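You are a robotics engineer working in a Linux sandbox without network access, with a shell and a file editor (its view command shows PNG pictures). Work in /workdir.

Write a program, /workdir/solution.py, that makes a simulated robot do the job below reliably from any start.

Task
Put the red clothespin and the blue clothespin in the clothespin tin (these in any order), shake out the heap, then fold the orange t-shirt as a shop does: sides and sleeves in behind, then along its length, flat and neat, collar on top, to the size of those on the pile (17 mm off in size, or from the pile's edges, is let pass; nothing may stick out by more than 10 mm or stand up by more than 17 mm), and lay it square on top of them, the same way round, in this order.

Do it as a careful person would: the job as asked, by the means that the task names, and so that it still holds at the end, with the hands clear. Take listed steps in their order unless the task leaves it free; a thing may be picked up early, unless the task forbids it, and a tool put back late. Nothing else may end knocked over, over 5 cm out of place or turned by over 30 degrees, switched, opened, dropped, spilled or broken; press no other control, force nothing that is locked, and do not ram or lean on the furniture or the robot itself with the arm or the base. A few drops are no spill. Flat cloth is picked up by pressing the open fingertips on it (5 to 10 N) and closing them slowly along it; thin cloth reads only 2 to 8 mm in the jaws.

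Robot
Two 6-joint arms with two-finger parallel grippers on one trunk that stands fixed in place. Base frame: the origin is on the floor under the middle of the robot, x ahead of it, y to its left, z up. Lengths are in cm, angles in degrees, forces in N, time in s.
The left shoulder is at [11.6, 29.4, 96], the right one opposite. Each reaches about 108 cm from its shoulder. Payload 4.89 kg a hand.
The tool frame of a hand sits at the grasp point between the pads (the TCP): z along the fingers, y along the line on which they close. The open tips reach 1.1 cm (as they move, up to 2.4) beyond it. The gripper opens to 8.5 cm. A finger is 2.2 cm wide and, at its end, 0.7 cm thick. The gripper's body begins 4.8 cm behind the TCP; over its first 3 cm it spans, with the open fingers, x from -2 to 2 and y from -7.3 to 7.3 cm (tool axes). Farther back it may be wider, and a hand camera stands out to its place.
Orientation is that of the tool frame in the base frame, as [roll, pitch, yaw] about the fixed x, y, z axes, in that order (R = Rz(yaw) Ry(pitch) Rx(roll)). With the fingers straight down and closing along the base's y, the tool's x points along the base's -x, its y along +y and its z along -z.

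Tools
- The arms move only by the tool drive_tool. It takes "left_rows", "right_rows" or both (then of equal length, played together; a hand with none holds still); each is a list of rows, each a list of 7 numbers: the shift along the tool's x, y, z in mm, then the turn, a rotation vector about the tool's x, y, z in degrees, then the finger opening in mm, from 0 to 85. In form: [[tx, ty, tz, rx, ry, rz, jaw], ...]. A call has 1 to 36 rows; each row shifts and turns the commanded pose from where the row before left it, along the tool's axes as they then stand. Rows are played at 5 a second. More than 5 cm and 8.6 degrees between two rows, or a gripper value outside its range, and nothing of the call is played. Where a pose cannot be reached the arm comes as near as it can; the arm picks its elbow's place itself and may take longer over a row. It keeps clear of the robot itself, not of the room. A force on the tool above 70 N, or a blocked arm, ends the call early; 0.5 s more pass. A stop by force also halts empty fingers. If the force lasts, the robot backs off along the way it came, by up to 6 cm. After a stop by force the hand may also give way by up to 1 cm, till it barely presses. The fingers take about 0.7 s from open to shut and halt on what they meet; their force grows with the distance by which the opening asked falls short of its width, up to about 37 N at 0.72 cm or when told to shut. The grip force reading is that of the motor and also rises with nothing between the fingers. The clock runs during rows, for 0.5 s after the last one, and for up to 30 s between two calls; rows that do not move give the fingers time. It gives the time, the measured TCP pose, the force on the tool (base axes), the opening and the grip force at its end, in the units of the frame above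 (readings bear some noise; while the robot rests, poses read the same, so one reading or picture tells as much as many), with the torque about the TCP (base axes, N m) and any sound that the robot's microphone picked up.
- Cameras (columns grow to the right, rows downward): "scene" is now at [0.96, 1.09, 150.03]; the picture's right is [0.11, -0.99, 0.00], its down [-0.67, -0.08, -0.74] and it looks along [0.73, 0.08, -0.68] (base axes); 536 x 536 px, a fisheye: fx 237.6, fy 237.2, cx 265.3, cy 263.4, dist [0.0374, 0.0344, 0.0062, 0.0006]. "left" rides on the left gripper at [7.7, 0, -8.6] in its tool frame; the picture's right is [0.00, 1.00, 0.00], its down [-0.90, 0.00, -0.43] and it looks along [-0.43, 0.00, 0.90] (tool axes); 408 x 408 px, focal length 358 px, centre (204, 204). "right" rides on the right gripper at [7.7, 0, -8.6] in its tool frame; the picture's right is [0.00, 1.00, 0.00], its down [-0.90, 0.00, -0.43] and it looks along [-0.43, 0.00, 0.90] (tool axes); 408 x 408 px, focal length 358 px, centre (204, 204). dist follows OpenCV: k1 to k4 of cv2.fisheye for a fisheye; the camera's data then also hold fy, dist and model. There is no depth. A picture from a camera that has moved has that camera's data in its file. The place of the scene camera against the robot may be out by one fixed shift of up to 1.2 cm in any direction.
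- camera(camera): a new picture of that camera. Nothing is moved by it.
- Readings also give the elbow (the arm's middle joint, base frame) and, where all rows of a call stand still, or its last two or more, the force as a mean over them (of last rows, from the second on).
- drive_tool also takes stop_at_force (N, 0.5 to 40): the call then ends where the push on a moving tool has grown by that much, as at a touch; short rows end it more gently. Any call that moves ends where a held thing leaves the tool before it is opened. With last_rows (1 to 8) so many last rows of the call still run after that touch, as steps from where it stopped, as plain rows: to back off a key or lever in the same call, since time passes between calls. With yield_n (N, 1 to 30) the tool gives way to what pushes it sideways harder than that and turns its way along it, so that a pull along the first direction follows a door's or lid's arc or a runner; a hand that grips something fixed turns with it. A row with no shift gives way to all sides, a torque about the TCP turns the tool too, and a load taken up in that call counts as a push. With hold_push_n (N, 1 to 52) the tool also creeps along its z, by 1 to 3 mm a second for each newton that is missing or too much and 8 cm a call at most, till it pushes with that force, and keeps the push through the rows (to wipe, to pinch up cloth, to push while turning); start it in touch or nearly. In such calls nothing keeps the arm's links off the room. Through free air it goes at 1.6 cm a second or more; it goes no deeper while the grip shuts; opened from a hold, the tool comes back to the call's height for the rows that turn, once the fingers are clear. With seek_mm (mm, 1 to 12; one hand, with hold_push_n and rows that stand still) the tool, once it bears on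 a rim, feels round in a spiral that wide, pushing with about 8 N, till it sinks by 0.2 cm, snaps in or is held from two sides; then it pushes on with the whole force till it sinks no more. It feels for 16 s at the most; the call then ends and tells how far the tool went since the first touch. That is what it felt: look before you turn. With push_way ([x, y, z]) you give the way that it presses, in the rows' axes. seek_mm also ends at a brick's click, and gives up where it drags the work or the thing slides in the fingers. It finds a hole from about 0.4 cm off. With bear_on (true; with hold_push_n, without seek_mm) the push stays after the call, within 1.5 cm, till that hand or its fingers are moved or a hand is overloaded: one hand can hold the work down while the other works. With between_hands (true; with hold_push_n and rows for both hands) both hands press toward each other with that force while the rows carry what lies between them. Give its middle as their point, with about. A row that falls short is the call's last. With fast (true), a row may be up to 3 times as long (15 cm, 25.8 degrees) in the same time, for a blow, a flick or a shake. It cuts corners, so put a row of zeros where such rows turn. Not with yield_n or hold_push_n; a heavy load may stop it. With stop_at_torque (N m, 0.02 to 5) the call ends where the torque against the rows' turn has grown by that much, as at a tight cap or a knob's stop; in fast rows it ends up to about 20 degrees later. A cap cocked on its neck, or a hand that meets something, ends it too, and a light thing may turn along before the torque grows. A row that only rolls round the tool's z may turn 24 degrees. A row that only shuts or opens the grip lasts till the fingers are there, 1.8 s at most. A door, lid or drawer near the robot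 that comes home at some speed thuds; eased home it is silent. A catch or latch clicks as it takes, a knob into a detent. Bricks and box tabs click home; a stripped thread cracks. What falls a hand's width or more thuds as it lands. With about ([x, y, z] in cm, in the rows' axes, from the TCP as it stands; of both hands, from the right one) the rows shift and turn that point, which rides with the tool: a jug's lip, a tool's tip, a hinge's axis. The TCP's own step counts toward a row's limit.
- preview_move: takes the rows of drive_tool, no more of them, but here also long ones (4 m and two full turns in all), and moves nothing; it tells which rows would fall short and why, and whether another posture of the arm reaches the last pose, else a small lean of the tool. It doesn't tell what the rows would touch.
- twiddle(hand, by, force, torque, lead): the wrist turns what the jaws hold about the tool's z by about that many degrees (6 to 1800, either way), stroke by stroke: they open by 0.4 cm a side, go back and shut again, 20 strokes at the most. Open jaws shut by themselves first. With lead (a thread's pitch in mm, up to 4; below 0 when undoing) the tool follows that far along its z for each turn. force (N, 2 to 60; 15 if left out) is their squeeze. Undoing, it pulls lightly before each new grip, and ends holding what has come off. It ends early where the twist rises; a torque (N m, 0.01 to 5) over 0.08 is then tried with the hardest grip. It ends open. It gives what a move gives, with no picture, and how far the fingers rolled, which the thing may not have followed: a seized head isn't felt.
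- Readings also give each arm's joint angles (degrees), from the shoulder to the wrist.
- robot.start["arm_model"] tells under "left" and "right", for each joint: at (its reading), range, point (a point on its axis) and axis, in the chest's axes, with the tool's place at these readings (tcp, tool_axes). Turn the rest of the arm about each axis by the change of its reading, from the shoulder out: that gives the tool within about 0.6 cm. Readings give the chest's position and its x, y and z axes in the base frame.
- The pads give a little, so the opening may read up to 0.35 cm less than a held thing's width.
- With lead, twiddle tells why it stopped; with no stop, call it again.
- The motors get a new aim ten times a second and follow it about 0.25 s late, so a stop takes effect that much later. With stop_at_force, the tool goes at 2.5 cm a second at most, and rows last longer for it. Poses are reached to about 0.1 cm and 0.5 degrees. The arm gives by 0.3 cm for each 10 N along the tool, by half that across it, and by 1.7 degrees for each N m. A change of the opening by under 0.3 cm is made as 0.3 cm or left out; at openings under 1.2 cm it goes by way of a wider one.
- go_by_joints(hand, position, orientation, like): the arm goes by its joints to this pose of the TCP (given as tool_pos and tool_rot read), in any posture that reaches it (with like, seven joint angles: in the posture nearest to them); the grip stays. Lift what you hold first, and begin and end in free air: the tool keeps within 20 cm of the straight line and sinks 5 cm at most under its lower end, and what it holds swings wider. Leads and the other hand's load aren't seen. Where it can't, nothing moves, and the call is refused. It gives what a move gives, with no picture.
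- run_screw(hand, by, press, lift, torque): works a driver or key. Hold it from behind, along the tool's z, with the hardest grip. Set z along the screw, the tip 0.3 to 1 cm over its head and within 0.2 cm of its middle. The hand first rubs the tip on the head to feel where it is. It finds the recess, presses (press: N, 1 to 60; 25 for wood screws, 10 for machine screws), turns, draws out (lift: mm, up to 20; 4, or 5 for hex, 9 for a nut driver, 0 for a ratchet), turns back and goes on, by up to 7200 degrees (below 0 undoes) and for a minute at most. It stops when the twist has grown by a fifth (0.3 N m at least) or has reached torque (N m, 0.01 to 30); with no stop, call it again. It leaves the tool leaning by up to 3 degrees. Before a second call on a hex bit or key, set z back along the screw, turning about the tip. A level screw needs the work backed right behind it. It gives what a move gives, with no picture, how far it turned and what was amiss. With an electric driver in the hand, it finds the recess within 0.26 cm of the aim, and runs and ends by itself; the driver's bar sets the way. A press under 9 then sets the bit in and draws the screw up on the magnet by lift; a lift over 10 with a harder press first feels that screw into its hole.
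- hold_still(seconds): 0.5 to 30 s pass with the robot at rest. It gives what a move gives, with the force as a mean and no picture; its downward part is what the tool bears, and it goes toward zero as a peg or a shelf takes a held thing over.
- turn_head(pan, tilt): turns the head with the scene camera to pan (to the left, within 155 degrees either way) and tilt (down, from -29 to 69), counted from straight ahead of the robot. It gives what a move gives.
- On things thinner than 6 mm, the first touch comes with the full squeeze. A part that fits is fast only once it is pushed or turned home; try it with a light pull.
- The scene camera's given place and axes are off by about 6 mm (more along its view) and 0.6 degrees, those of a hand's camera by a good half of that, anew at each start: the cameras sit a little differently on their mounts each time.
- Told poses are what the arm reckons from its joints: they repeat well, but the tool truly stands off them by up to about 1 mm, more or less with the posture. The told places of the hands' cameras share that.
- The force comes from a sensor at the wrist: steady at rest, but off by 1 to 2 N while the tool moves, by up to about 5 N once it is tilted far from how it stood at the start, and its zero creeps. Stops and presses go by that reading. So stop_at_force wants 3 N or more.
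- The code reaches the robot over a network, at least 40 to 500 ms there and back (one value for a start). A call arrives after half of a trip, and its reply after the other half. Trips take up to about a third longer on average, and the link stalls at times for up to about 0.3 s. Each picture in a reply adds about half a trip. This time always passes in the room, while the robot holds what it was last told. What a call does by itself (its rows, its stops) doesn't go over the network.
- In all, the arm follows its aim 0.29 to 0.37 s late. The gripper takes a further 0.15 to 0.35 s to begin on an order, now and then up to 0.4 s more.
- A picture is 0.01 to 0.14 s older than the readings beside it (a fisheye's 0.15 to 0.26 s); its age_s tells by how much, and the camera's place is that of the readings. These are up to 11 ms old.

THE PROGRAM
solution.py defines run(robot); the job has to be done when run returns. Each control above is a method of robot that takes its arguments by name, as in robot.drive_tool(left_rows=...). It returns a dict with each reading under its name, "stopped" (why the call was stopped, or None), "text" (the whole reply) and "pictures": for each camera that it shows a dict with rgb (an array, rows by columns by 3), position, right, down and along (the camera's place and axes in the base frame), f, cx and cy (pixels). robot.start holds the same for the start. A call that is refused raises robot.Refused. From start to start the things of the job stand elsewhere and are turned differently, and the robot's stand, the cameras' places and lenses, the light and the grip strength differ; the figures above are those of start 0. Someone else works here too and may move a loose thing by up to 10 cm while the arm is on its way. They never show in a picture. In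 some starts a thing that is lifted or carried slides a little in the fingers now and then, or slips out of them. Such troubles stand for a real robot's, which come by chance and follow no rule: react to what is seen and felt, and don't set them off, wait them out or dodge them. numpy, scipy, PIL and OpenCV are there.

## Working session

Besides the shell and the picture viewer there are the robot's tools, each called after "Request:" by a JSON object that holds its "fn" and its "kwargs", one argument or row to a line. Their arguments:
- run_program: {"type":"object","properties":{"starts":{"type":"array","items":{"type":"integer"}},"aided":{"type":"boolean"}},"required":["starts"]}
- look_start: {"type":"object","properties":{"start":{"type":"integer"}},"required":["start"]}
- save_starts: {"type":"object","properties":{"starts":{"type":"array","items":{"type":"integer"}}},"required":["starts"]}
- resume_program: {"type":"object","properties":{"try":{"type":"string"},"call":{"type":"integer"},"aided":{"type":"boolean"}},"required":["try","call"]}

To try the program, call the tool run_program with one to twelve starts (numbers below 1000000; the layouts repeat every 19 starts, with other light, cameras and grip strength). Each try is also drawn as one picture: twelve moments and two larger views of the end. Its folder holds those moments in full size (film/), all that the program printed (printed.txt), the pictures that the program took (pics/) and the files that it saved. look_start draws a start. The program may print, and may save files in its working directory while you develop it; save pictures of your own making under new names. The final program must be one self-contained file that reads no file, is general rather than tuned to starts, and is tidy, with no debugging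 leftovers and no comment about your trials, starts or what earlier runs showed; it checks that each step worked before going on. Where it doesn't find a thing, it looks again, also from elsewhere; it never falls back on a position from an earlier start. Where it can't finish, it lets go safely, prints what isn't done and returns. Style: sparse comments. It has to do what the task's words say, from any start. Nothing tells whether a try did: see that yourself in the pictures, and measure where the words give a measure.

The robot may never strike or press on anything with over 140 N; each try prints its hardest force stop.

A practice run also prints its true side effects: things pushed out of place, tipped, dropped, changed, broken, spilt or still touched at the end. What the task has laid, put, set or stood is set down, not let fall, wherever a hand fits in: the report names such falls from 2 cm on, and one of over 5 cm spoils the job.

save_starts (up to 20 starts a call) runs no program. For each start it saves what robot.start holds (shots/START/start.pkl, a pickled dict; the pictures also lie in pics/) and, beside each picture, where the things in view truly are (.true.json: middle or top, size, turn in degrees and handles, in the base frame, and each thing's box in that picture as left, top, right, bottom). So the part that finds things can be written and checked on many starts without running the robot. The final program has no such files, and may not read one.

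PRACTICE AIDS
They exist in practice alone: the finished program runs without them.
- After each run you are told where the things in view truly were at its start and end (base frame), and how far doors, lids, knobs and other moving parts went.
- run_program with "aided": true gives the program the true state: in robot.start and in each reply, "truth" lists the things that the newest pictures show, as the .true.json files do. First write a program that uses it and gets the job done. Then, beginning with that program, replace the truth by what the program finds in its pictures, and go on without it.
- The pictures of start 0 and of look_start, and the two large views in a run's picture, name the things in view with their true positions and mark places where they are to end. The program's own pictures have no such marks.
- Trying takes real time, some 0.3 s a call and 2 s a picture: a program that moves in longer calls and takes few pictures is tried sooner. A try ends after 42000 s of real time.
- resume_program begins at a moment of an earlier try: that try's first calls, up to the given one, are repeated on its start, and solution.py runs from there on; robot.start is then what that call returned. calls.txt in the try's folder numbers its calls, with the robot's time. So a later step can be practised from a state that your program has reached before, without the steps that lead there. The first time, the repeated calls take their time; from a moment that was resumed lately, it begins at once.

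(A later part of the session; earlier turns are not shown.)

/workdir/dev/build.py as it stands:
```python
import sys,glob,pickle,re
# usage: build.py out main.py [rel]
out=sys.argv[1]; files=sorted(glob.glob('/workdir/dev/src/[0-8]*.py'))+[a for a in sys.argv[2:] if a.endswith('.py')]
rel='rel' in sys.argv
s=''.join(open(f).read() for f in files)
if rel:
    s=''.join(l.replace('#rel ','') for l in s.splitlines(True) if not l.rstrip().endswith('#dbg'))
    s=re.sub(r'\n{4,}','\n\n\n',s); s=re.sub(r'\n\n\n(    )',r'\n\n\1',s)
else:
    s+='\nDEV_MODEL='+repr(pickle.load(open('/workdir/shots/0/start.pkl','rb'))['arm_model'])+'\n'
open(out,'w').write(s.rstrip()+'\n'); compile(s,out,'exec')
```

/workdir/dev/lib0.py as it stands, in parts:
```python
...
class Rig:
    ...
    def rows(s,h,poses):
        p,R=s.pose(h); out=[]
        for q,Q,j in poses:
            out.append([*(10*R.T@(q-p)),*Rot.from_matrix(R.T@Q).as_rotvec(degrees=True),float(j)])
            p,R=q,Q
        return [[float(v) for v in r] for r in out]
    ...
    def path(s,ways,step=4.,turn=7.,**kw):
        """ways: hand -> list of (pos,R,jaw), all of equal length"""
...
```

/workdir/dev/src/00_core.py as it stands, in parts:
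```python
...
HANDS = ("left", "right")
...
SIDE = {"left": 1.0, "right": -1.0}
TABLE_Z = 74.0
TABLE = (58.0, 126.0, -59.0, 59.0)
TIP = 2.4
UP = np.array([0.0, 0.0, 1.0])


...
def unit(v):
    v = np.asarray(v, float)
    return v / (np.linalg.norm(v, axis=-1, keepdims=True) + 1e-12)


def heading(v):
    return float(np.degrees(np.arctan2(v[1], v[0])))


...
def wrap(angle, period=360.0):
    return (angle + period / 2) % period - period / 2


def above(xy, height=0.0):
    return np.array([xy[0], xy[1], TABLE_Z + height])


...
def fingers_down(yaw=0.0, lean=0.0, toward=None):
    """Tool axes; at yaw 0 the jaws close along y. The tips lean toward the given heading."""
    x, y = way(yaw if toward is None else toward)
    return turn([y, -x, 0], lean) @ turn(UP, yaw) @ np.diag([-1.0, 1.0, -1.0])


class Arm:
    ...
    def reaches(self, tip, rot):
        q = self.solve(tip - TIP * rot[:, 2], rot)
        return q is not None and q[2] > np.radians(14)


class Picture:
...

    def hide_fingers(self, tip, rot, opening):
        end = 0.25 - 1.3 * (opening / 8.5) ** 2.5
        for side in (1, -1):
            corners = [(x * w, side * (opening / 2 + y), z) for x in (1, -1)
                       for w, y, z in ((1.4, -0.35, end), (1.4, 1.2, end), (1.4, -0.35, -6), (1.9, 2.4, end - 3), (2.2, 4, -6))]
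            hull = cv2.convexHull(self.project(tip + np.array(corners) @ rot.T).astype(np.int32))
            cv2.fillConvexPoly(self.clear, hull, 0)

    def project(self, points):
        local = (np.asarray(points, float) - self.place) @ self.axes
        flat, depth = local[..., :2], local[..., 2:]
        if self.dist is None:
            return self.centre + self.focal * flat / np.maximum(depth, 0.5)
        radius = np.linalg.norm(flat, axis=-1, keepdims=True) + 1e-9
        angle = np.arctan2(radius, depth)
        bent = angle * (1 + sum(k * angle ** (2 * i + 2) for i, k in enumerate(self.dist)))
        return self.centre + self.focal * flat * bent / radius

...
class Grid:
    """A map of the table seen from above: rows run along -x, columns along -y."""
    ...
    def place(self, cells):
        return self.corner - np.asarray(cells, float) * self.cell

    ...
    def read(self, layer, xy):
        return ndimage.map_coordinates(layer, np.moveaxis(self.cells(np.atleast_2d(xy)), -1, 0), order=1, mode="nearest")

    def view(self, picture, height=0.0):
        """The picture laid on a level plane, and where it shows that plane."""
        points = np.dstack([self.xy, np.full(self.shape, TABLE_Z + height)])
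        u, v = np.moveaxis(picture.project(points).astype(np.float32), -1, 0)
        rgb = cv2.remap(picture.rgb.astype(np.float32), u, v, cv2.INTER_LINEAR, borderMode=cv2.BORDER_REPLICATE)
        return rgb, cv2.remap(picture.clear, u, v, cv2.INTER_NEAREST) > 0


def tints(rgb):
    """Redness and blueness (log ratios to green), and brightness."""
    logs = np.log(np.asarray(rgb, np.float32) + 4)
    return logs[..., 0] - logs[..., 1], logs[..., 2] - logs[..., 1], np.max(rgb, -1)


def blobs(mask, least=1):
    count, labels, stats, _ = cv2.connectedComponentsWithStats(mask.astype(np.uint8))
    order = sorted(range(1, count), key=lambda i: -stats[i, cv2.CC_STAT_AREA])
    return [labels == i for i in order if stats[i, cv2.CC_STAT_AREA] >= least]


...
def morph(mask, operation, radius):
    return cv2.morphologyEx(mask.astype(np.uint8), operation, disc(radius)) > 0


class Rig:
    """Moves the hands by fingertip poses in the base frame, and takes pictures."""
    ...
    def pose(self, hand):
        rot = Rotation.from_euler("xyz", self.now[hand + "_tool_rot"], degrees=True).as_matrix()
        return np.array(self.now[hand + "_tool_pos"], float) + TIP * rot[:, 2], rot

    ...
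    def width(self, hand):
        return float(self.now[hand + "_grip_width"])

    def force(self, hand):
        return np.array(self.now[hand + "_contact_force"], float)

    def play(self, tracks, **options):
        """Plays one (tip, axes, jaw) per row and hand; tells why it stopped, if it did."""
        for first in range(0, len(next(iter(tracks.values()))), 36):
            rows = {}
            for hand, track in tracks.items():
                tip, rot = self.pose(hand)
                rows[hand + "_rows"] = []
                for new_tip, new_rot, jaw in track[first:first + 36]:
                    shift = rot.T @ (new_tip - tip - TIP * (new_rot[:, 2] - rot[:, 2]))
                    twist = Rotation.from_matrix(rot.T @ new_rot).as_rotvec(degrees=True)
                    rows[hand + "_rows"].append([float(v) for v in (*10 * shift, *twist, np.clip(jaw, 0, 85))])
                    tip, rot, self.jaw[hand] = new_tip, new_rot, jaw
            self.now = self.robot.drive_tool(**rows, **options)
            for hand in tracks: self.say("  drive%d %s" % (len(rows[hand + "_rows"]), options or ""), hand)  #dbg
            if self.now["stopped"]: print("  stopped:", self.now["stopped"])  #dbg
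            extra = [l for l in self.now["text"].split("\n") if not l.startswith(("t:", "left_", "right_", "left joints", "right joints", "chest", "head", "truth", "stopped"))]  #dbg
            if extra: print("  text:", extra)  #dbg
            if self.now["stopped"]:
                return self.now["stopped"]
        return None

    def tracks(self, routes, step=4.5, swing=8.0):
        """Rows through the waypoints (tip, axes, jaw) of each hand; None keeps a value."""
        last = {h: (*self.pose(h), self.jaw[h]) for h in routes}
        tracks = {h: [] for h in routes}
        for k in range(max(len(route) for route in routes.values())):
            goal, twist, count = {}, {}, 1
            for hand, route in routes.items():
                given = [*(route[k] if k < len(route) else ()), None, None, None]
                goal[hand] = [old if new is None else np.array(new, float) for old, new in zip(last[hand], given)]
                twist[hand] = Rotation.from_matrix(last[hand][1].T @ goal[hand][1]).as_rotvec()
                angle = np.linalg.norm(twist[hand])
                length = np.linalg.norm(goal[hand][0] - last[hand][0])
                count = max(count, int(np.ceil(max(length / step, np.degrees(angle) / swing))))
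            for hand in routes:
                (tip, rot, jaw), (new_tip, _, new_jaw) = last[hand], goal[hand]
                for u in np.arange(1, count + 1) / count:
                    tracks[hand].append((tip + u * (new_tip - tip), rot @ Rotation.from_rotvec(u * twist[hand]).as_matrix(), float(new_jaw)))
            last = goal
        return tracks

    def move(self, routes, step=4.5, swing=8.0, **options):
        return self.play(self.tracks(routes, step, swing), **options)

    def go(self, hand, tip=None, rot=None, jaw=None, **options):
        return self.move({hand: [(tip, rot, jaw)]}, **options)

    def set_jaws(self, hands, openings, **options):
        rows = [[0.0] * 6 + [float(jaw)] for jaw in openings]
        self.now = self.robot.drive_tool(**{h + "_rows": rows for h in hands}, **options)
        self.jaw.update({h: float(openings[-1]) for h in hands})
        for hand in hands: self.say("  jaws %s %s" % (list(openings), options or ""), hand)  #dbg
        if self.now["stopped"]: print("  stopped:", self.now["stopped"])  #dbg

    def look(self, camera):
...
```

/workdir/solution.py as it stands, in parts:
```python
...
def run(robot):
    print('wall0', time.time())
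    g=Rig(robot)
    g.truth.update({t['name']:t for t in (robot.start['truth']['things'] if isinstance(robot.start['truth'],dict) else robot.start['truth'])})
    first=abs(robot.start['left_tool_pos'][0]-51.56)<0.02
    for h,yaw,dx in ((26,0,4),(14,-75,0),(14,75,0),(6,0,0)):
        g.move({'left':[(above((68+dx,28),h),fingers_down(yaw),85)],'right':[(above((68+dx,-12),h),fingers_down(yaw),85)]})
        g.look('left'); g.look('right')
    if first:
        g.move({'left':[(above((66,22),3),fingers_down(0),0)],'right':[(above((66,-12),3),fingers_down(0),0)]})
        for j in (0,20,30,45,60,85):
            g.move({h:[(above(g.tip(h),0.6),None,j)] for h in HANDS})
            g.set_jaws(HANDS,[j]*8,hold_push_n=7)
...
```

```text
truly, at the end (base frame, cm): red clothespin middle [66.1, 42.3, 74.7], turned -66.0 degrees; clothespin tin inside top [88.4, 44.3, 74.4], turned -113.0 degrees; blue clothespin middle [89.8, 44.5, 75.1], turned -89.0 degrees; orange t-shirt middle [84.6, 2.1, 76.8], its own corners (two of the hem, then the upper outer ends) [[78.7, 5.0, 74.2], [80.0, -4.1, 74.2], [82.4, -7.3, 74.1], [81.8, 10.9, 74.1]], the middle of its top edge [94.0, -1.9, 74.2], 20% lying open; clothespin tin middle [88.4, 44.3, 76.5], turned -113.0 degrees; checked napkin middle [109.6, 37.2, 76.0], its own corners [[119.7, 38.9, 74.1], [115.1, 28.9, 74.1], [111.8, 33.9, 76.4], [103.1, 43.4, 74.1]], 25% lying open; folded blue t-shirt middle [79.6, -41.9, 77.9], turned -103.0 degrees; folded yellow t-shirt middle [79.4, -41.8, 75.8], turned -105.0 degrees; laundry board middle [79.4, -41.6, 74.4], turned -104.0 degrees
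blue': (array([74.37755576, 38.15318455]), 88.12906344977455)}
[19.1|60]   drive12  right [87.94, -32.99, 98.93] [-169.9, 0.0, -90.3] F [-0.8, 0.1, -0.8] w 8.51 0.0
  shot 10 right ([[78.7, 5.0, 74.2], [80.0, -4.1, 74.2], [82.4, -7.3, 74.1], [81.8, 10.9, 74.1]], [94.0, -1.9, 74.2], 0.2, 81.3)
[22.6|71]   drive12  right [60.04, -40.03, 109.1] [179.8, 0.0, -179.8] F [0.3, -0.4, -0.6] w 8.51 0.0
[25.7|81]   drive12  left [74.4, 38.19, 83.02] [-179.9, 0.0, 88.2] F [0.9, 0.5, 0.1] w 3.15 0.0
  shot 11 left ([[78.7, 5.0, 74.2], [80.0, -4.1, 74.2], [82.4, -7.3, 74.1], [81.8, 10.9, 74.1]], [94.0, -1.9, 74.2], 0.2, 81.3)
blue [73.81382034 38.20520758] 87.81032054683378 {'name': 'blue clothespin', 'centre': [74.2, 38.4, 74.7], 'size': [7.4, 1.8, 1.5], 'yaw': -92.0, 'tilt': 0, 'foot_top_z': [74.0, 75.5]}
[27.7|87]   drive5  left [73.86, 38.2, 74.39] [179.9, -0.2, 87.8] F [0.0, 0.8, -0.1] w 3.15 0.0
[29.0|91]   jaws [0]  left [73.87, 38.21, 74.35] [179.9, -0.2, 87.8] F [0.5, 0.3, 0.1] w 1.55 43.9
[30.1|97]   drive2  left [73.81, 38.29, 81.47] [179.9, -0.2, 87.8] F [0.7, -0.1, -0.5] w 1.55 44.0
  shot 12 left ([[78.7, 5.0, 74.2], [80.0, -4.1, 74.2], [82.4, -7.3, 74.1], [81.8, 10.9, 74.1]], [94.0, -1.9, 74.2], 0.2, 81.3)
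[31.8|104]   drive4  left [89.75, 44.14, 81.53] [-179.8, 0.2, 89.7] F [0.3, 0.8, -0.1] w 1.55 43.4
  shot 13 left ([[78.7, 5.0, 74.2], [80.0, -4.1, 74.2], [82.4, -7.3, 74.1], [81.8, 10.9, 74.1]], [94.0, -1.9, 74.2], 0.2, 81.3)
tin [88.52 44.2 ] [88.12 44.1 ] {'name': 'clothespin tin inside', 'top': [88.4, 44.3, 74.4], 'size': [7.2, 7.2], 'yaw': -113.0}
[33.3|111]   drive3  left [89.84, 44.16, 76.94] [179.6, 0.1, 90.2] F [0.1, 0.7, -0.5] w 1.55 43.9
[35.2|118]   drive6 {'stop_at_force': 4} left [89.74, 44.26, 74.79] [-179.8, -0.3, 90.2] F [0.4, 0.9, -0.6] w 1.55 43.8
[36.6|121]   jaws [25.5]  left [89.74, 44.25, 74.79] [-179.8, -0.3, 90.2] F [0.6, 0.9, -0.4] w 2.59 0.1
[38.1|125]   drive4  left [89.75, 44.24, 84.01] [180.0, 0.1, 89.7] F [0.6, 0.5, -0.6] w 2.59 0.0
  shot 14 left ([[78.7, 5.0, 74.2], [80.0, -4.1, 74.2], [82.4, -7.3, 74.1], [81.8, 10.9, 74.1]], [94.0, -1.9, 74.2], 0.2, 81.3)
Traceback (most recent call last):
  File "solution.py", line 391, in run
    xy,a=pins[c]
    ^^^^
TypeError: cannot unpack non-iterable NoneType object

start 10: the program crashed; ended at 39 s after 31 calls; force stops 0; side effects: none; picture: runs/004_start10/film.png
truly, at the start (base frame, cm): red clothespin middle [68.2, 43.9, 74.7], turned -79.0 degrees; clothespin tin inside top [87.2, 45.6, 74.4], turned -113.0 degrees; blue clothespin middle [74.8, 38.3, 74.7], turned -85.0 degrees; orange t-shirt middle [85.3, 0.4, 76.8], its own corners (two of the hem, then the upper outer ends) [[85.1, -6.2, 74.2], [92.9, -1.3, 74.2], [94.8, 2.3, 74.1], [78.4, -5.8, 74.1]], the middle of its top edge [85.0, 10.6, 74.2], 20% lying open
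truly, at the end (base frame, cm): red clothespin middle [68.2, 43.9, 74.7], turned -79.0 degrees; clothespin tin inside top [87.2, 45.6, 74.4], turned -113.0 degrees; blue clothespin middle [88.5, 46.1, 75.1], turned -92.0 degrees; orange t-shirt middle [85.3, 0.4, 76.8], its own corners (two of the hem, then the upper outer ends) [[85.1, -6.2, 74.2], [92.9, -1.3, 74.2], [94.8, 2.3, 74.1], [78.4, -5.8, 74.1]], the middle of its top edge [85.0, 10.6, 74.2], 20% lying open; clothespin tin middle [87.2, 45.6, 76.5], turned -113.0 degrees; checked napkin middle [109.6, 37.2, 76.0], its own corners [[119.7, 38.9, 74.1], [115.1, 28.9, 74.1], [111.8, 33.9, 76.4], [103.1, 43.4, 74.1]], 25% lying open; folded blue t-shirt middle [78.5, -29.9, 77.9], turned -78.0 degrees; folded yellow t-shirt middle [78.5, -28.9, 75.8], turned -81.0 degrees; laundry board middle [78.2, -29.6, 74.4], turned -79.0 degrees
87399483, 38.57872894]), 94.7115097289023)}
[20.9|65]   drive12  right [88.06, -32.95, 99.03] [-169.7, -0.1, -89.7] F [0.1, 0.1, 0.7] w 8.51 0.0
  shot 10 right ([[85.1, -6.2, 74.2], [92.9, -1.3, 74.2], [94.8, 2.3, 74.1], [78.4, -5.8, 74.1]], [85.0, 10.6, 74.2], 0.2, 81.3)
[24.2|74]   drive12  right [59.98, -39.99, 109.02] [-179.8, -0.3, 179.9] F [0.5, 0.1, -0.5] w 8.51 0.1
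[27.1|84]   drive11  left [74.91, 38.64, 83.04] [-180.0, 0.0, 94.3] F [0.2, -0.6, 0.5] w 3.16 0.1
  shot 11 left ([[85.1, -6.2, 74.2], [92.9, -1.3, 74.2], [94.8, 2.3, 74.1], [78.4, -5.8, 74.1]], [85.0, 10.6, 74.2], 0.2, 81.3)
blue [74.99919922 38.14305838] 94.81624054542385 {'name': 'blue clothespin', 'centre': [74.8, 38.3, 74.7], 'size': [7.4, 1.8, 1.5], 'yaw': -85.0, 'tilt': 0, 'foot_top_z': [74.0, 75.5]}
[29.1|90]   drive5  left [75.02, 38.22, 74.26] [179.9, -0.3, 95.0] F [0.5, -0.4, 0.2] w 3.16 0.0
[30.4|95]   jaws [0]  left [75.03, 38.25, 74.34] [179.9, -0.3, 95.0] F [0.3, -0.1, 0.1] w 1.57 42.6
[31.6|99]   drive2  left [74.98, 38.11, 81.43] [179.9, -0.3, 95.0] F [0.7, -0.6, -1.0] w 1.57 0.7
  shot 12 left ([[85.1, -6.2, 74.2], [92.9, -1.3, 74.2], [94.8, 2.3, 74.1], [78.4, -5.8, 74.1]], [85.0, 10.6, 74.2], 0.2, 81.3)
[33.2|105]   drive4  left [88.58, 45.97, 81.53] [-179.9, 0.1, 90.3] F [0.0, -0.6, -0.3] w 1.57 43.0
  shot 13 left ([[85.1, -6.2, 74.2], [92.9, -1.3, 74.2], [94.8, 2.3, 74.1], [78.4, -5.8, 74.1]], [85.0, 10.6, 74.2], 0.2, 81.3)
tin [87.32 45.93] [87.32 45.58] {'name': 'clothespin tin inside', 'top': [87.2, 45.6, 74.4], 'size': [7.2, 7.2], 'yaw': -113.0}
[34.8|112]   drive3  left [88.63, 45.9, 77.01] [179.8, -0.2, 89.8] F [-0.3, -0.4, -0.2] w 1.57 42.9
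[36.7|118]   drive6 {'stop_at_force': 4} left [88.55, 45.95, 74.9] [-179.7, 0.3, 89.7] F [-1.0, -0.1, 2.8] w 1.57 42.4
[37.8|124]   jaws [25.700000000000003]  left [88.55, 45.93, 74.78] [-179.7, 0.3, 89.7] F [0.2, -0.4, -0.1] w 2.6 0.1
[39.3|129]   drive4  left [88.52, 45.94, 83.95] [179.9, 0.0, 90.2] F [-0.2, -0.4, -0.6] w 2.6 0.1
  shot 14 left ([[85.1, -6.2, 74.2], [92.9, -1.3, 74.2], [94.8, 2.3, 74.1], [78.4, -5.8, 74.1]], [85.0, 10.6, 74.2], 0.2, 81.3)
Traceback (most recent call last):
  File "solution.py", line 391, in run
    xy,a=pins[c]
    ^^^^
TypeError: cannot unpack non-iterable NoneType object

start 11: the program crashed; ended at 45 s after 31 calls; force stops 0; side effects: none; picture: runs/004_start11/film.png
truly, at the start (base frame, cm): red clothespin middle [66.3, 43.8, 74.7], turned -116.0 degrees; blue clothespin middle [72.5, 40.6, 74.7], turned -86.0 degrees; orange t-shirt middle [86.3, 0.7, 76.8], its own corners (two of the hem, then the upper outer ends) [[91.5, -3.3, 74.2], [92.0, 5.9, 74.2], [90.2, 9.5, 74.1], [87.4, -8.5, 74.1]], the middle of its top edge [77.8, 6.3, 74.2], 21% lying open
truly, at the end (base frame, cm): red clothespin middle [66.3, 43.8, 74.7], turned -116.0 degrees; clothespin tin inside top [89.6, 39.4, 74.4], turned -85.0 degrees; blue clothespin middle [90.7, 39.5, 75.1], turned -91.0 degrees; orange t-shirt middle [86.3, 0.7, 76.8], its own corners (two of the hem, then the upper outer ends) [[91.5, -3.3, 74.2], [92.0, 5.9, 74.2], [90.2, 9.5, 74.1], [87.4, -8.5, 74.1]], the middle of its top edge [77.8, 6.3, 74.2], 21% lying open; clothespin tin middle [89.6, 39.4, 76.5], turned -85.0 degrees; checked napkin middle [109.6, 37.2, 76.0], its own corners [[119.7, 38.9, 74.1], [115.1, 28.9, 74.1],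 [111.8, 33.9, 76.4], [103.1, 43.4, 74.1]], 25% lying open; folded blue t-shirt middle [76.7, -39.9, 77.9], turned -90.0 degrees; folded yellow t-shirt middle [76.6, -39.7, 75.8], turned -93.0 degrees; laundry board middle [76.4, -39.6, 74.4], turned -92.0 degrees
{'red': None, 'blue': (array([72.5807279, 40.6082116]), 94.22356560640188)}
[24.1|77]   drive12  right [87.92, -32.96, 98.97] [-170.3, 0.1, -90.2] F [0.0, 0.1, 0.6] w 8.53 0.1
  shot 10 right ([[91.5, -3.3, 74.2], [92.0, 5.9, 74.2], [90.2, 9.5, 74.1], [87.4, -8.5, 74.1]], [77.8, 6.3, 74.2], 0.21, 81.3)
[27.6|87]   drive12  right [60.02, -40.09, 108.89] [-179.8, 0.2, -179.7] F [0.4, -0.3, 0.2] w 8.53 0.2
[30.6|96]   drive11  left [72.51, 40.6, 83.05] [-179.9, -0.2, 94.3] F [0.4, 0.2, 0.5] w 3.2 0.0
  shot 11 left ([[91.5, -3.3, 74.2], [92.0, 5.9, 74.2], [90.2, 9.5, 74.1], [87.4, -8.5, 74.1]], [77.8, 6.3, 74.2], 0.21, 81.3)
blue [72.60070436 40.67335363] 94.3501344090503 {'name': 'blue clothespin', 'centre': [72.5, 40.6, 74.7], 'size': [7.4, 1.8, 1.5], 'yaw': -86.0, 'tilt': 0, 'foot_top_z': [74.0, 75.5]}
[32.9|103]   drive5  left [72.69, 40.64, 74.32] [180.0, 0.2, 94.5] F [0.6, 0.3, 0.5] w 3.2 0.0
[34.3|111]   jaws [0]  left [72.69, 40.64, 74.34] [180.0, 0.2, 94.5] F [0.6, 0.4, 0.2] w 1.56 25.9
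[35.6|117]   drive2  left [72.52, 40.68, 81.5] [180.0, 0.2, 94.5] F [0.3, 0.5, 0.1] w 1.56 25.8
  shot 12 left ([[91.5, -3.3, 74.2], [92.0, 5.9, 74.2], [90.2, 9.5, 74.1], [87.4, -8.5, 74.1]], [77.8, 6.3, 74.2], 0.21, 81.3)
[37.9|129]   drive5  left [90.7, 39.51, 81.46] [180.0, -0.2, 89.9] F [0.4, 0.3, 0.3] w 1.56 25.4
  shot 13 left ([[91.5, -3.3, 74.2], [92.0, 5.9, 74.2], [90.2, 9.5, 74.1], [87.4, -8.5, 74.1]], [77.8, 6.3, 74.2], 0.21, 81.3)
tin [89.4  39.53] [89.73 39.33] {'name': 'clothespin tin inside', 'top': [89.6, 39.4, 74.4], 'size': [7.2, 7.2], 'yaw': -85.0}
[39.7|138]   drive3  left [90.62, 39.49, 76.99] [-180.0, 0.2, 90.3] F [0.7, 0.5, 0.2] w 1.56 25.7
[41.7|146]   drive6 {'stop_at_force': 4} left [90.68, 39.6, 74.88] [-180.0, 0.2, 89.7] F [-0.2, -0.5, 0.0] w 1.56 25.3
[43.2|151]   jaws [25.6]  left [90.68, 39.6, 74.89] [-180.0, 0.2, 89.7] F [0.1, -0.1, -0.2] w 2.55 0.1
[44.8|157]   drive4  left [90.65, 39.49, 83.95] [-179.9, -0.3, 90.2] F [1.0, -0.2, -0.3] w 2.55 0.1
  shot 14 left ([[91.5, -3.3, 74.2], [92.0, 5.9, 74.2], [90.2, 9.5, 74.1], [87.4, -8.5, 74.1]], [77.8, 6.3, 74.2], 0.21, 81.3)
Traceback (most recent call last):
  File "solution.py", line 391, in run
    xy,a=pins[c]
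    ^^^^
TypeError: cannot unpack non-iterable NoneType object
```

```bash
cd /workdir; grep -h wall runs/*/printed.txt | grep '^wall' | paste - -
```

```text
wall0 1798696515.0905545	wall0 1798696514.7023647
wall0 1798696547.430121	wall0 1798696515.1935358
wall0 1798696552.202727	wall0 1798696516.9772134
wall0 1798696550.1268473	wall0 1798696551.8658423
wall0 1798696515.8470924	wall0 1798696548.4268873
wall0 1798696515.5410094	wall0 1798696550.1806636
```

```bash
cd /workdir; grep -v "shot" runs/004_start0/printed.txt | grep -v " left \[" | sed -n 6,45p | cut -c1-190; python3 -c "
import cv2,pickle,numpy as np,glob
f=lambda n:pickle.load(open(glob.glob('runs/004_start0/shot_%03d_*'%n)[0],'rb'))['data']['rgb']
cv2.imwrite('/tmp/o.png',np.vstack([np.hstack([f(i) for i in r]) for r in ((15,19,20,16),(2,5,8,10))])[...,::-1])
"
```

```text
[18.6|52]   drive2  right [65.97, -11.95, 77.01] [-180.0, 0.2, -180.0] F [0.7, -0.2, 0.2] w 0.0 29.9
[19.8|58]   drive1  right [65.96, -12.03, 74.57] [-180.0, 0.2, -180.0] F [0.9, -0.3, 0.0] w 0.0 30.1
[22.3|68]   jaws [0, 0, 0, 0, 0, 0, 0, 0] {'hold_push_n': 7} right [65.94, -12.01, 73.98] [-180.0, 0.2, -180.0] F [-1.5, -1.0, 6.6] w 0.0 29.4
[23.3|73]   drive1  right [65.93, -12.01, 75.73] [-180.0, 0.2, -180.0] F [-0.4, 1.1, -0.8] w 0.0 29.5
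[25.3|79]   drive1  right [65.94, -12.01, 74.62] [-180.0, 0.2, -180.0] F [0.2, -0.4, -0.1] w 2.0 0.0
[27.8|86]   jaws [20, 20, 20, 20, 20, 20, 20, 20] {'hold_push_n': 7} right [65.95, -12.02, 74.02] [-180.0, 0.2, -180.0] F [-1.5, -0.4, 7.2] w 2.0 0.1
[28.8|90]   drive1  right [65.93, -12.04, 75.77] [-180.0, 0.2, -180.0] F [0.1, -0.2, -0.4] w 2.0 0.1
[30.8|95]   drive1  right [65.95, -12.03, 74.62] [-180.0, 0.2, -180.0] F [-0.5, 0.0, 0.4] w 3.0 0.1
[33.2|103]   jaws [30, 30, 30, 30, 30, 30, 30, 30] {'hold_push_n': 7} right [65.95, -12.0, 73.97] [-180.0, 0.2, -180.0] F [-0.7, -0.6, 7.4] w 3.0 0.1
[34.3|106]   drive1  right [65.91, -12.02, 75.73] [-180.0, 0.2, -180.0] F [0.3, 0.2, -0.4] w 3.0 0.1
[36.3|112]   drive1  right [65.91, -12.03, 74.62] [-180.0, 0.2, -180.0] F [0.2, 0.5, 0.0] w 4.48 0.1
[38.7|121]   jaws [45, 45, 45, 45, 45, 45, 45, 45] {'hold_push_n': 7} right [65.93, -12.01, 73.78] [-180.0, 0.2, -180.0] F [-1.6, -0.4, 6.7] w 4.52 0.4
[39.8|124]   drive1  right [65.9, -12.04, 75.71] [-180.0, 0.2, -180.0] F [0.3, -0.1, -0.8] w 4.48 0.0
[41.8|130]   drive1  right [65.93, -12.02, 74.6] [-180.0, 0.2, -180.0] F [-0.1, 0.2, -0.1] w 6.0 0.0
[44.2|138]   jaws [60, 60, 60, 60, 60, 60, 60, 60] {'hold_push_n': 7} right [65.93, -11.98, 73.48] [-179.9, 0.2, -180.0] F [-1.0, -0.2, 6.9] w 6.04 0.9
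[45.3|141]   drive1  right [65.93, -12.03, 75.69] [-180.0, 0.2, -180.0] F [-0.1, 0.0, -0.3] w 6.0 0.0
[47.2|146]   drive1  right [65.95, -12.01, 74.61] [-180.0, 0.2, -180.0] F [-0.3, 0.1, -0.2] w 8.48 0.1
[49.7|152]   jaws [85, 85, 85, 85, 85, 85, 85, 85] {'hold_push_n': 7} right [65.94, -11.99, 72.68] [-180.0, 0.2, -180.0] F [-0.6, -0.3, 4.5] w 8.53 1.4
[50.9|155]   drive1  right [65.94, -12.01, 75.77] [-180.0, 0.2, -180.0] F [-0.4, 0.1, -0.2] w 8.48 0.0
[52.8|162]   drive1  right [65.97, -12.01, 74.99] [-180.0, 0.2, -180.0] F [0.2, 0.1, 0.2] w 3.0 0.1
[66.7|204]   jaws [30, 30, 30, 30, 24, 18, 12, 6, 0, 0] {'hold_push_n': 7} right [65.98, -12.02, 74.01] [-180.0, 0.1, -180.0] F [-0.5, -0.8, 7.5] w 0.0 29.0
[68.3|210]   drive1  right [65.96, -12.04, 74.79] [-180.0, 0.1, -180.0] F [0.6, 0.5, -0.2] w 3.0 0.0
[69.6|214]   jaws [30, 30] {'hold_push_n': 7} right [65.96, -12.03, 74.18] [-179.9, 0.1, -180.0] F [-0.2, 0.0, 0.4] w 3.0 0.0
[72.0|220]   drive6  right [65.96, -12.03, 74.18] [-180.0, 0.1, -180.0] F [0.1, -0.4, 0.3] w 0.0 28.3
[73.7|226]   drive1  right [65.97, -12.02, 74.99] [-180.0, 0.1, -180.0] F [-0.2, 0.0, -0.4] w 3.0 0.0
[74.8|228]   jaws [30] {'hold_push_n': 7} right [65.97, -12.05, 74.71] [-180.0, 0.1, -180.0] F [0.1, 0.0, 0.1] w 3.0 0.0
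[76.2|232]   jaws [0] {'hold_push_n': 7} right [65.97, -12.04, 74.61] [-180.0, 0.1, -180.0] F [0.1, -0.2, 0.4] w 0.0 29.8
[77.7|236]   drive3  right [65.99, -12.01, 84.02] [-180.0, 0.3, -180.0] F [-0.9, 0.1, -0.5] w 8.53 0.0
[80.1|242]   drive8  right [79.99, -33.01, 104.06] [-179.9, -15.0, -180.0] F [-0.5, 0.7, 0.2] w 8.53 0.1
[86.4  44.87] {'red': None, 'blue': (array([73.95781247, 38.22502046]), 90.16118489909718)}
[84.1|254]   drive12  right [87.94, -32.95, 98.91] [-170.1, 0.2, -90.0] F [-0.5, 0.1, -0.4] w 8.53 0.0
[87.6|264]   drive12  right [59.96, -39.97, 109.0] [-179.8, 0.1, 179.8] F [0.1, 0.3, 0.1] w 8.53 0.0
blue [74.19124654 38.39997444] 89.97297732212617 {'name': 'blue clothespin', 'centre': [74.4, 38.4, 74.7], 'size': [7.4, 1.8, 1.5], 'yaw': -90.0, 'tilt': 0, 'foot_top_z': [74.0, 75.5]}
tin [86.4  44.87] [86.4  45.18] {'name': 'clothespin tin inside', 'top': [86.6, 44.8, 74.4], 'size': [7.2, 7.2], 'yaw': -106.0}
Traceback (most recent call last):
  File "solution.py", line 391, in run
```

View /tmp/o.png

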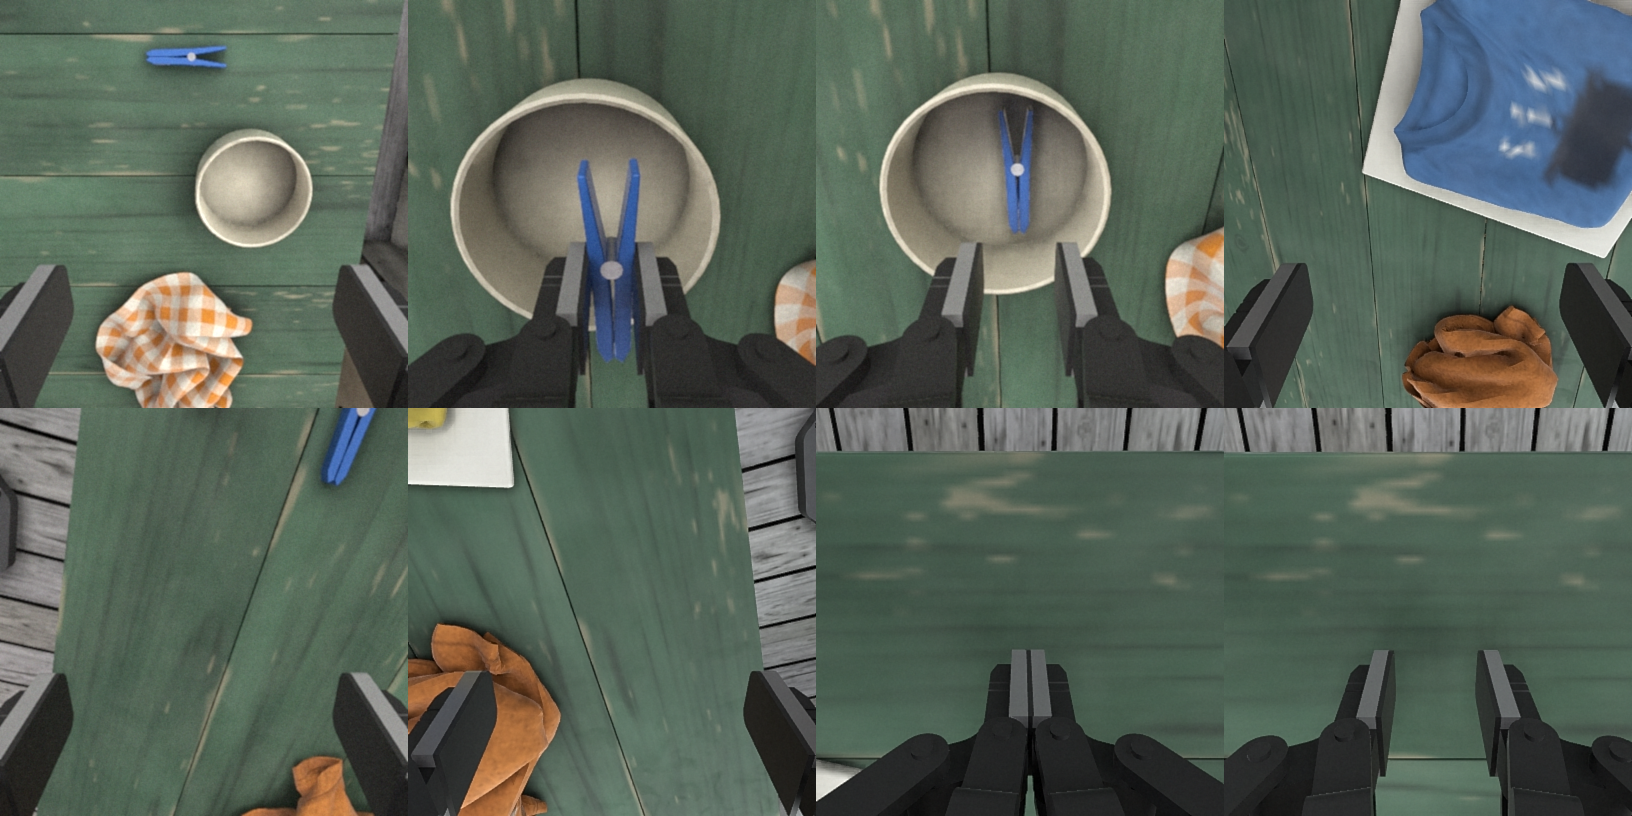

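```bash
cd /workdir && python3 - <<'EOF'
import re
s=open('dev/src/00_core.py').read()
old=s[s.index("    def hide_fingers"):s.index("    def project")]
new='''    def hide_fingers(self, tip, rot, opening):
        end, gap = 0.3 - 1.3 * (opening / 8.5) ** 2.8, opening / 2
        pad = ((1.4, gap - 0.4, end), (1.4, gap + 1.2, end), (1.4, gap - 0.4, -6), (1.7, gap + 2.0, end - 3), (1.9, gap + 2.2, -6))
        knuckle = ((2.2, gap + 1.0, end - 4), (2.2, gap + 3.0, end - 4), (2.2, gap + 5.0, -6.2), (2.2, gap + 1.0, -6.2))
        for side in (1, -1):
            for part in (pad, knuckle):
                corners = np.array([(x * half, side * y, z) for x in (1, -1) for half, y, z in part])
                hull = cv2.convexHull(self.project(tip + corners @ rot.T).astype(np.int32))
                cv2.fillConvexPoly(self.clear, hull, 0)

'''
s=s.replace(old,new)
s=s.replace('''                tip, rot = self.pose(hand)
                rows[hand + "_rows"] = []
''','''                tip, rot = self.pose(hand)
                tip = tip + self.give(hand)
                rows[hand + "_rows"] = []
''')
s=s.replace('''    def play(self''','''    def give(self, hand):
        """How far the commanded pose lies beyond a hand that presses on the table."""
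        push = self.force(hand)[2]
        pressing = push > 2 and self.tip(hand)[2] < TABLE_Z + 8
        return -UP * min(push * GIVE, 0.45) * pressing

    def play(self''')
s=s.replace("TIP = 2.4\n","TIP = 2.4\nGIVE = 0.03\n")
s=s.replace("length = np.linalg.norm(goal[hand][0] - last[hand][0])\n","length = np.linalg.norm(goal[hand][0] - last[hand][0]) + TIP * np.linalg.norm(goal[hand][1][:, 2] - last[hand][1][:, 2])\n")
open('dev/src/00_core.py','w').write(s)
import pickle
pos=[pickle.load(open(f'shots/{i}/start.pkl','rb'))['left_tool_pos'] for i in range(19)]
open('dev/devmain.py','w').write('''
import sys, traceback
STARTS=%r
def run(robot):
    real=sys.stdout; sys.stdout=open('log.txt','w',buffering=1)
    k=int(np.argmin(np.linalg.norm(np.array(STARTS)-robot.start['left_tool_pos'],axis=1)))
    try:
        experiment(robot,k)
    except BaseException as e:
        traceback.print_exc(file=sys.stdout); print('EXC',repr(e)[:150],file=real)
    finally:
        sys.stdout.flush(); sys.stdout=real
'''%pos)
EOF
cat > dev/src/20_handle.py <<'EOF'
def orange(rgb):
    red, blue, _ = tints(rgb)
    return (red > 0.17) & (red - blue > 0.55) & (blue < -0.1 - 0.3 * red)


def outward(rig, hand, xy):
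    return heading(np.asarray(xy)[:2] - rig.arms[hand].foot)


def leaning(rig, hand, tip, yaw, least=0):
    """Tool axes at this yaw that lean outward just enough to reach the place."""
    for lean in range(least, 71, 5):
        rot = fingers_down(yaw, lean, outward(rig, hand, tip))
        if rig.arms[hand].reaches(tip, rot):
            return rot
    return None


def pinch_pose(rig, hand, xy, closing, around=0.0):
    """Tool axes and yaw with both fingertips level, closing as nearly as may be along the given heading."""
    out = outward(rig, hand, xy)
    wanted = around + wrap(closing - 90 - around, 180)
    choices = [(lean + 0.6 * abs(off), lean, wanted + off) for lean in range(0, 56, 5) for off in range(-90, 91, 15)]
    for _, lean, yaw in sorted(choices):
        gain = np.cos(np.radians(yaw - out))
        if np.linalg.norm(xy - rig.arms[hand].foot) > 93 + 0.42 * lean * abs(gain):
            continue
        rot = fingers_down(yaw, lean * np.sign(gain))
        if all(rig.arms[hand].reaches(above(xy, h), rot) for h in (0, 7)):
            return rot, yaw
    return None


def heel(rot):
    """From the lowest edge of the fingertips to their middle."""
    return 1.1 * rot[:, 0] * np.clip(rot[2, 0] / 0.15, -1, 1)


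EOF
cat > dev/e3.py <<'EOF'
def survey(g):
    g.move({h:[(g.tip(h)+UP*(6 if g.tip(h)[2]<85 else 0),None,None),(above((64,10+16*SIDE[h]),42),fingers_down(),85)] for h in HANDS})
    grid=Grid((50,126,-45,59)); best=np.full(grid.shape,1e9); mask=np.zeros(grid.shape,bool); img=np.zeros((*grid.shape,3),np.float32)
    for h in HANDS:
        p=g.look(h); rgb,seen=grid.view(p,0.3)
        d=np.abs(grid.xy[...,1]-p.place[1]); use=seen&(d<best); best[use]=d[use]; img[use]=rgb[use]
    m=orange(cv2.GaussianBlur(img,(0,0),0.8))&(grid.xy[...,0]>57.5)
    m=blobs(morph(m,cv2.MORPH_OPEN,2))[0]
    m=ndimage.binary_fill_holes(m)
    o=img.astype(np.uint8); cv2.imwrite('top_%03d.png'%g.shots,o[...,::-1])
    print('area',m.sum()*grid.cell**2)
    return grid,m

def inset(grid,m,tip,depth):
    P=grid.xy[m]; near=P[np.linalg.norm(P-tip,axis=1)<5]
    d=unit(near.mean(0)-tip) if len(near) else np.zeros(2)
    return tip+depth*d,heading(d)

def pinch(g,targets,V):
    poses={h:pinch_pose(g,h,xy,c) for h,(xy,c) in targets.items()}
    print('PINCH',targets,{h:p and p[1] for h,p in poses.items()})
    for attempt in range(2):
        op=V['open'] if attempt==0 else 40
        at=lambda h,z:above(targets[h][0],z)+heel(poses[h][0])
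        g.move({h:[(at(h,7),poses[h][0],op),(at(h,1.2),),(at(h,0.3),),(at(h,0.0),)] for h in targets})
        if attempt==0:
            tr={}
            for h in targets:
                z=g.tip(h)+g.give(h)+UP*np.clip((g.force(h)[2]-V['force'])*GIVE,-0.35,0.5)
                z[:2]=at(h,0)[:2]
                tr[h]=[(z+[0.02*(i%2),0,0],poses[h][0],j) for i,j in enumerate([*np.linspace(op,0,V['rows']+1),0])]
            g.play(tr)
        else:
            g.set_jaws(list(targets),[op,op,op,0],hold_push_n=7)
        g.move({h:[(at(h,6),)] for h in targets})
        print('GRIP',attempt,{h:g.width(h) for h in targets})
        targets={h:t for h,t in targets.items() if g.width(h)<0.03}
        if not targets: break
    return {h:p[1] for h,p in poses.items()}

def shake(g,hands,vec,n=2):
    tr={h:[(g.tip(h)+np.array(vec)*u,g.pose(h)[1],0) for u in [1,1,-1,-1]*n+[0]] for h in hands}
    g.play(tr,fast=True)

def hang_lay(g,V,yaw,H,end):
    h='left'; top=above((70,-6),H)
    g.go(h,top,leaning(g,h,top+UP*6,yaw,30))
    g.look('scene')
    if V['shake']: 
        shake(g,[h],V['shake']); g.look('scene')
    g.move({h:[(above((68,end),3),fingers_down(yaw)),(None,None,40)]})

def spread(g,V,yaws,span,H,x0,x1):
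    c=11
    at=lambda h,x,s,z:above((x,c+SIDE[h]*s/2),z)
    R={h:leaning(g,h,at(h,x0+4,span,H+5),yaws[h],20) for h in HANDS}
    g.move({h:[(at(h,x0,span,H),R[h])] for h in HANDS})
    g.look('scene')
    g.move({h:[(at(h,x0,span+20,H),)] for h in HANDS},step=0.5,stop_at_force=3)
    span=np.linalg.norm(g.tip('left')-g.tip('right')); print('SPAN',span)
    g.look('scene')
    span-=1
    g.move({h:[(at(h,x0,span,H),)] for h in HANDS})
    if V['shake']:
        shake(g,HANDS,V['shake']); g.look('scene')
    g.move({h:[(at(h,x1+4,span,5),fingers_down(yaws[h],30,0)),(at(h,x1,span,1.5),),(None,None,35)] for h in HANDS},step=4)

def experiment(robot,k):
    g=Rig(robot)
    V=dict(open=(30,22,38)[k%3],rows=(3,6)[k//3%2],force=(7,4)[k//6%2],shake=(None,(0,0,5),(4,0,0),None)[k%4])
    print(V)
    g.now=robot.turn_head(pan=5,tilt=35)
    grid,m=survey(g)
    P=grid.xy[m]; c=P.mean(0)
    P=P[np.linalg.norm(P-g.arms['left'].foot,axis=1)<96]
    tip=P[np.argmax(np.linalg.norm(P-c,axis=1))]
    xy,a=inset(grid,m,tip,1.8)
    y=pinch(g,{'left':(xy,a+90)},V); hang_lay(g,V,y['left'],54,44)
    grid,m=survey(g)
    P=grid.xy[m]; tip=P[np.argmax(np.linalg.norm(P-(68,44),axis=1))]
    xy,a=inset(grid,m,tip,2.2)
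    y=pinch(g,{'left':(xy,a+90)},V); hang_lay(g,V,y['left'],58,48)
    grid,m=survey(g)
    P=grid.xy[m]; tip=P[np.argmax(np.linalg.norm(P-(68,48),axis=1))]; tip2=P[np.argmax(np.linalg.norm(P-tip,axis=1))]
    (xy,a),(xy2,a2)=inset(grid,m,tip,2.2),inset(grid,m,tip2,2.2)
    pinch(g,{'right':(xy,a+90),'left':(xy2,a2+90)},V)
    spread(g,V,dict(left=0,right=0),np.linalg.norm(xy-xy2),34,90,63)
    for stage in (0,1):
        grid,m=survey(g)
        t=g.truth['orange t-shirt']; oc=np.array(t['own_corners'])[:,:2]; neck=np.array(t['neck'][:2])
        kind=('hem' if k%6==5 else 'sleeve') if stage==0 else ('sleeve' if k%6==5 else 'hem' if k%2 else 'shoulder')
        pts=oc[:2] if kind=='hem' else oc[2:] if kind=='sleeve' else neck+0.62*(oc[2:]-neck)
        pts=sorted([inset(grid,m,p,2.2)[0] for p in pts],key=lambda p:-p[1])
        print('KIND',kind,pts)
        a=heading(pts[0]-pts[1])
        if np.linalg.norm(pts[0]-pts[1])>17:
            pinch(g,{'left':(pts[0],a+90),'right':(pts[1],a+90)},V)
        else:
            pinch(g,{'left':(pts[0],a+90)},V)
            g.go('left',g.tip('left')+[0,16,0])
            pinch(g,{'right':(pts[1],a+90)},V)
        spread(g,V,dict(left=-90,right=90),max(np.linalg.norm(pts[0]-pts[1]),36 if kind=='sleeve' else 24),44,92,62)
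    survey(g)
    g.move({h:[(above((72,10+16*SIDE[h]),20),)] for h in HANDS}); g.look('left'); g.look('right'); g.look('scene')
EOF
cat > dev/mock.py <<'EOF'
# kinematic stand-in that replays saved pictures, to catch errors before a real run
import sys,pickle,numpy as np,glob,os,runpy
from scipy.spatial.transform import Rotation as Rot
sys.path.insert(0,'/workdir/dev'); from kin import ARM
class Mock:
    class Refused(Exception): pass
    def __init__(s,k):
        s.start=pickle.load(open(f'/workdir/shots/{k}/start.pkl','rb')); s.now={a:b for a,b in s.start.items()}
        s.q={h:None for h in ARM}
    def drive_tool(s,left_rows=None,right_rows=None,fast=False,**kw):
        s.now=dict(s.now)
        if left_rows and right_rows: assert len(left_rows)==len(right_rows)
        for h,rows in(('left',left_rows),('right',right_rows)):
            if not rows: continue
            assert len(rows)<=36
            p=np.array(s.now[h+'_tool_pos']);R=Rot.from_euler('xyz',s.now[h+'_tool_rot'],degrees=True).as_matrix()
            for r in rows:
                assert np.linalg.norm(r[:3])<=(150 if fast else 50) and np.linalg.norm(r[3:6])<=(25.8 if fast else 8.6),r
                p=p+R@np.array(r[:3])/10;R=R@Rot.from_rotvec(r[3:6],degrees=True).as_matrix()
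                s.q[h],e=ARM[h].ik(p,R,s.q[h])
                if e>.2: print('SHORT',h,p.round(),round(e,1),np.degrees(s.q[h]).round(),file=sys.stderr)
                if kw.get('stop_at_force'): break
            s.now[h+'_tool_pos']=p.round(2).tolist();s.now[h+'_tool_rot']=Rot.from_matrix(R).as_euler('xyz',degrees=True).round(1).tolist();s.now[h+'_grip_width']=max(.2,rows[-1][6]/10)
        s.now['t']+=0.7+0.2*len(left_rows or right_rows)
        return s.now
    def turn_head(s,**k): return s.now
    def camera(s,camera):
        return {'pictures':{camera:s.start['pictures']['right' if camera!='scene' else camera]},'truth':[{'name':'orange t-shirt','own_corners':[[103,-4,74],[103,27,74],[66,-14,74],[66,36,74]],'neck':[61,11,74],'lies_open':1,'top_z':75}]}
if __name__=='__main__':
    os.makedirs('/tmp/mock',exist_ok=True); os.chdir('/tmp/mock')
    run=runpy.run_path('/workdir/solution.py')['run']
    for k in map(int,sys.argv[1:]):
        m=Mock(k); run(m); print(k,m.now['t'])
EOF
python3 dev/build.py solution.py dev/e3.py dev/devmain.py && python3 dev/mock.py 0 1 2 3 4 5 6 7 8 9 10 11 2>&1 | tail -40
```

```text
SHORT left [ 91.  26. 120.] 41.4 [ -0.  34.  52. 121.  84. 175.]
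SHORT left [ 88.  26. 117.] 41.6 [ -0.  30.  62. 127.  85. 175.]
SHORT left [ 86.  26. 113.] 41.9 [  0.  28.  70. 132.  85. 175.]
SHORT left [ 84.  26. 110.] 42.1 [  0.  26.  78. 137.  86. 175.]
SHORT left [ 82.  26. 107.] 42.3 [  1.  24.  85. 142.  86. 175.]
SHORT left [ 80.  26. 104.] 42.5 [  1.  24.  91. 147.  87. 175.]
SHORT left [ 78.  26. 101.] 42.8 [  1.  23.  97. 152.  88. 175.]
SHORT left [76. 26. 97.] 43.0 [  1.  23. 102. 157.  88. 175.]
SHORT left [73. 26. 94.] 43.2 [  2.  23. 107. 162.  89. 175.]
SHORT left [71. 26. 91.] 43.5 [  2.  24. 112. 167.  89. 175.]
SHORT left [69. 26. 88.] 43.7 [  2.  26. 116. 173.  90. 175.]
SHORT left [67. 26. 84.] 44.0 [  3.  28. 120. 179.  91. 175.]
SHORT left [65. 26. 81.] 44.2 [  3.  31. 123. 184.  91. 175.]
SHORT left [63. 26. 79.] 44.3 [  3.  32. 127. 189.  91. 175.]
SHORT left [61. 26. 78.] 44.3 [  3.  34. 130. 194.  92. 175.]
SHORT left [61. 26. 78.] 44.3 [  3.  34. 130. 194.  92. 175.]
SHORT left [61. 26. 81.] 44.3 [  3.  29. 130. 189.  92. 175.]
SHORT left [61. 26. 84.] 44.3 [  3.  24. 129. 184.  92. 175.]
SHORT left [61. 26. 86.] 49.0 [  4.  20. 127. 174.  94. 175.]
SHORT left [61. 26. 89.] 53.9 [  5.  16. 124. 165.  96. 175.]
SHORT left [62. 26. 92.] 58.8 [  6.  13. 120. 156.  97. 175.]
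SHORT left [62. 26. 95.] 63.7 [  6.  11. 115. 146.  98. 175.]
SHORT left [62. 26. 98.] 68.6 [  6.  10. 111. 137.  98. 175.]
SHORT left [ 62.  26. 101.] 73.4 [  6.   9. 105. 128.  98. 175.]
SHORT left [ 63.  26. 104.] 78.1 [  6.   9. 100. 119.  97. 175.]
SHORT left [ 63.  26. 107.] 82.7 [  5.   9.  94. 111.  96. 175.]
SHORT left [ 63.  26. 110.] 87.0 [  5.  10.  87. 102.  95. 175.]
SHORT left [ 63.  26. 113.] 91.0 [  4.  11.  81.  94.  93. 175.]
0 108.60000000000004
1 121.30000000000004
2 122.10000000000004
3 112.60000000000001
4 113.20000000000002
5 126.50000000000001
6 121.70000000000005
7 109.80000000000003
8 109.60000000000004
9 125.30000000000001
10 125.70000000000003
11 111.60000000000001
```

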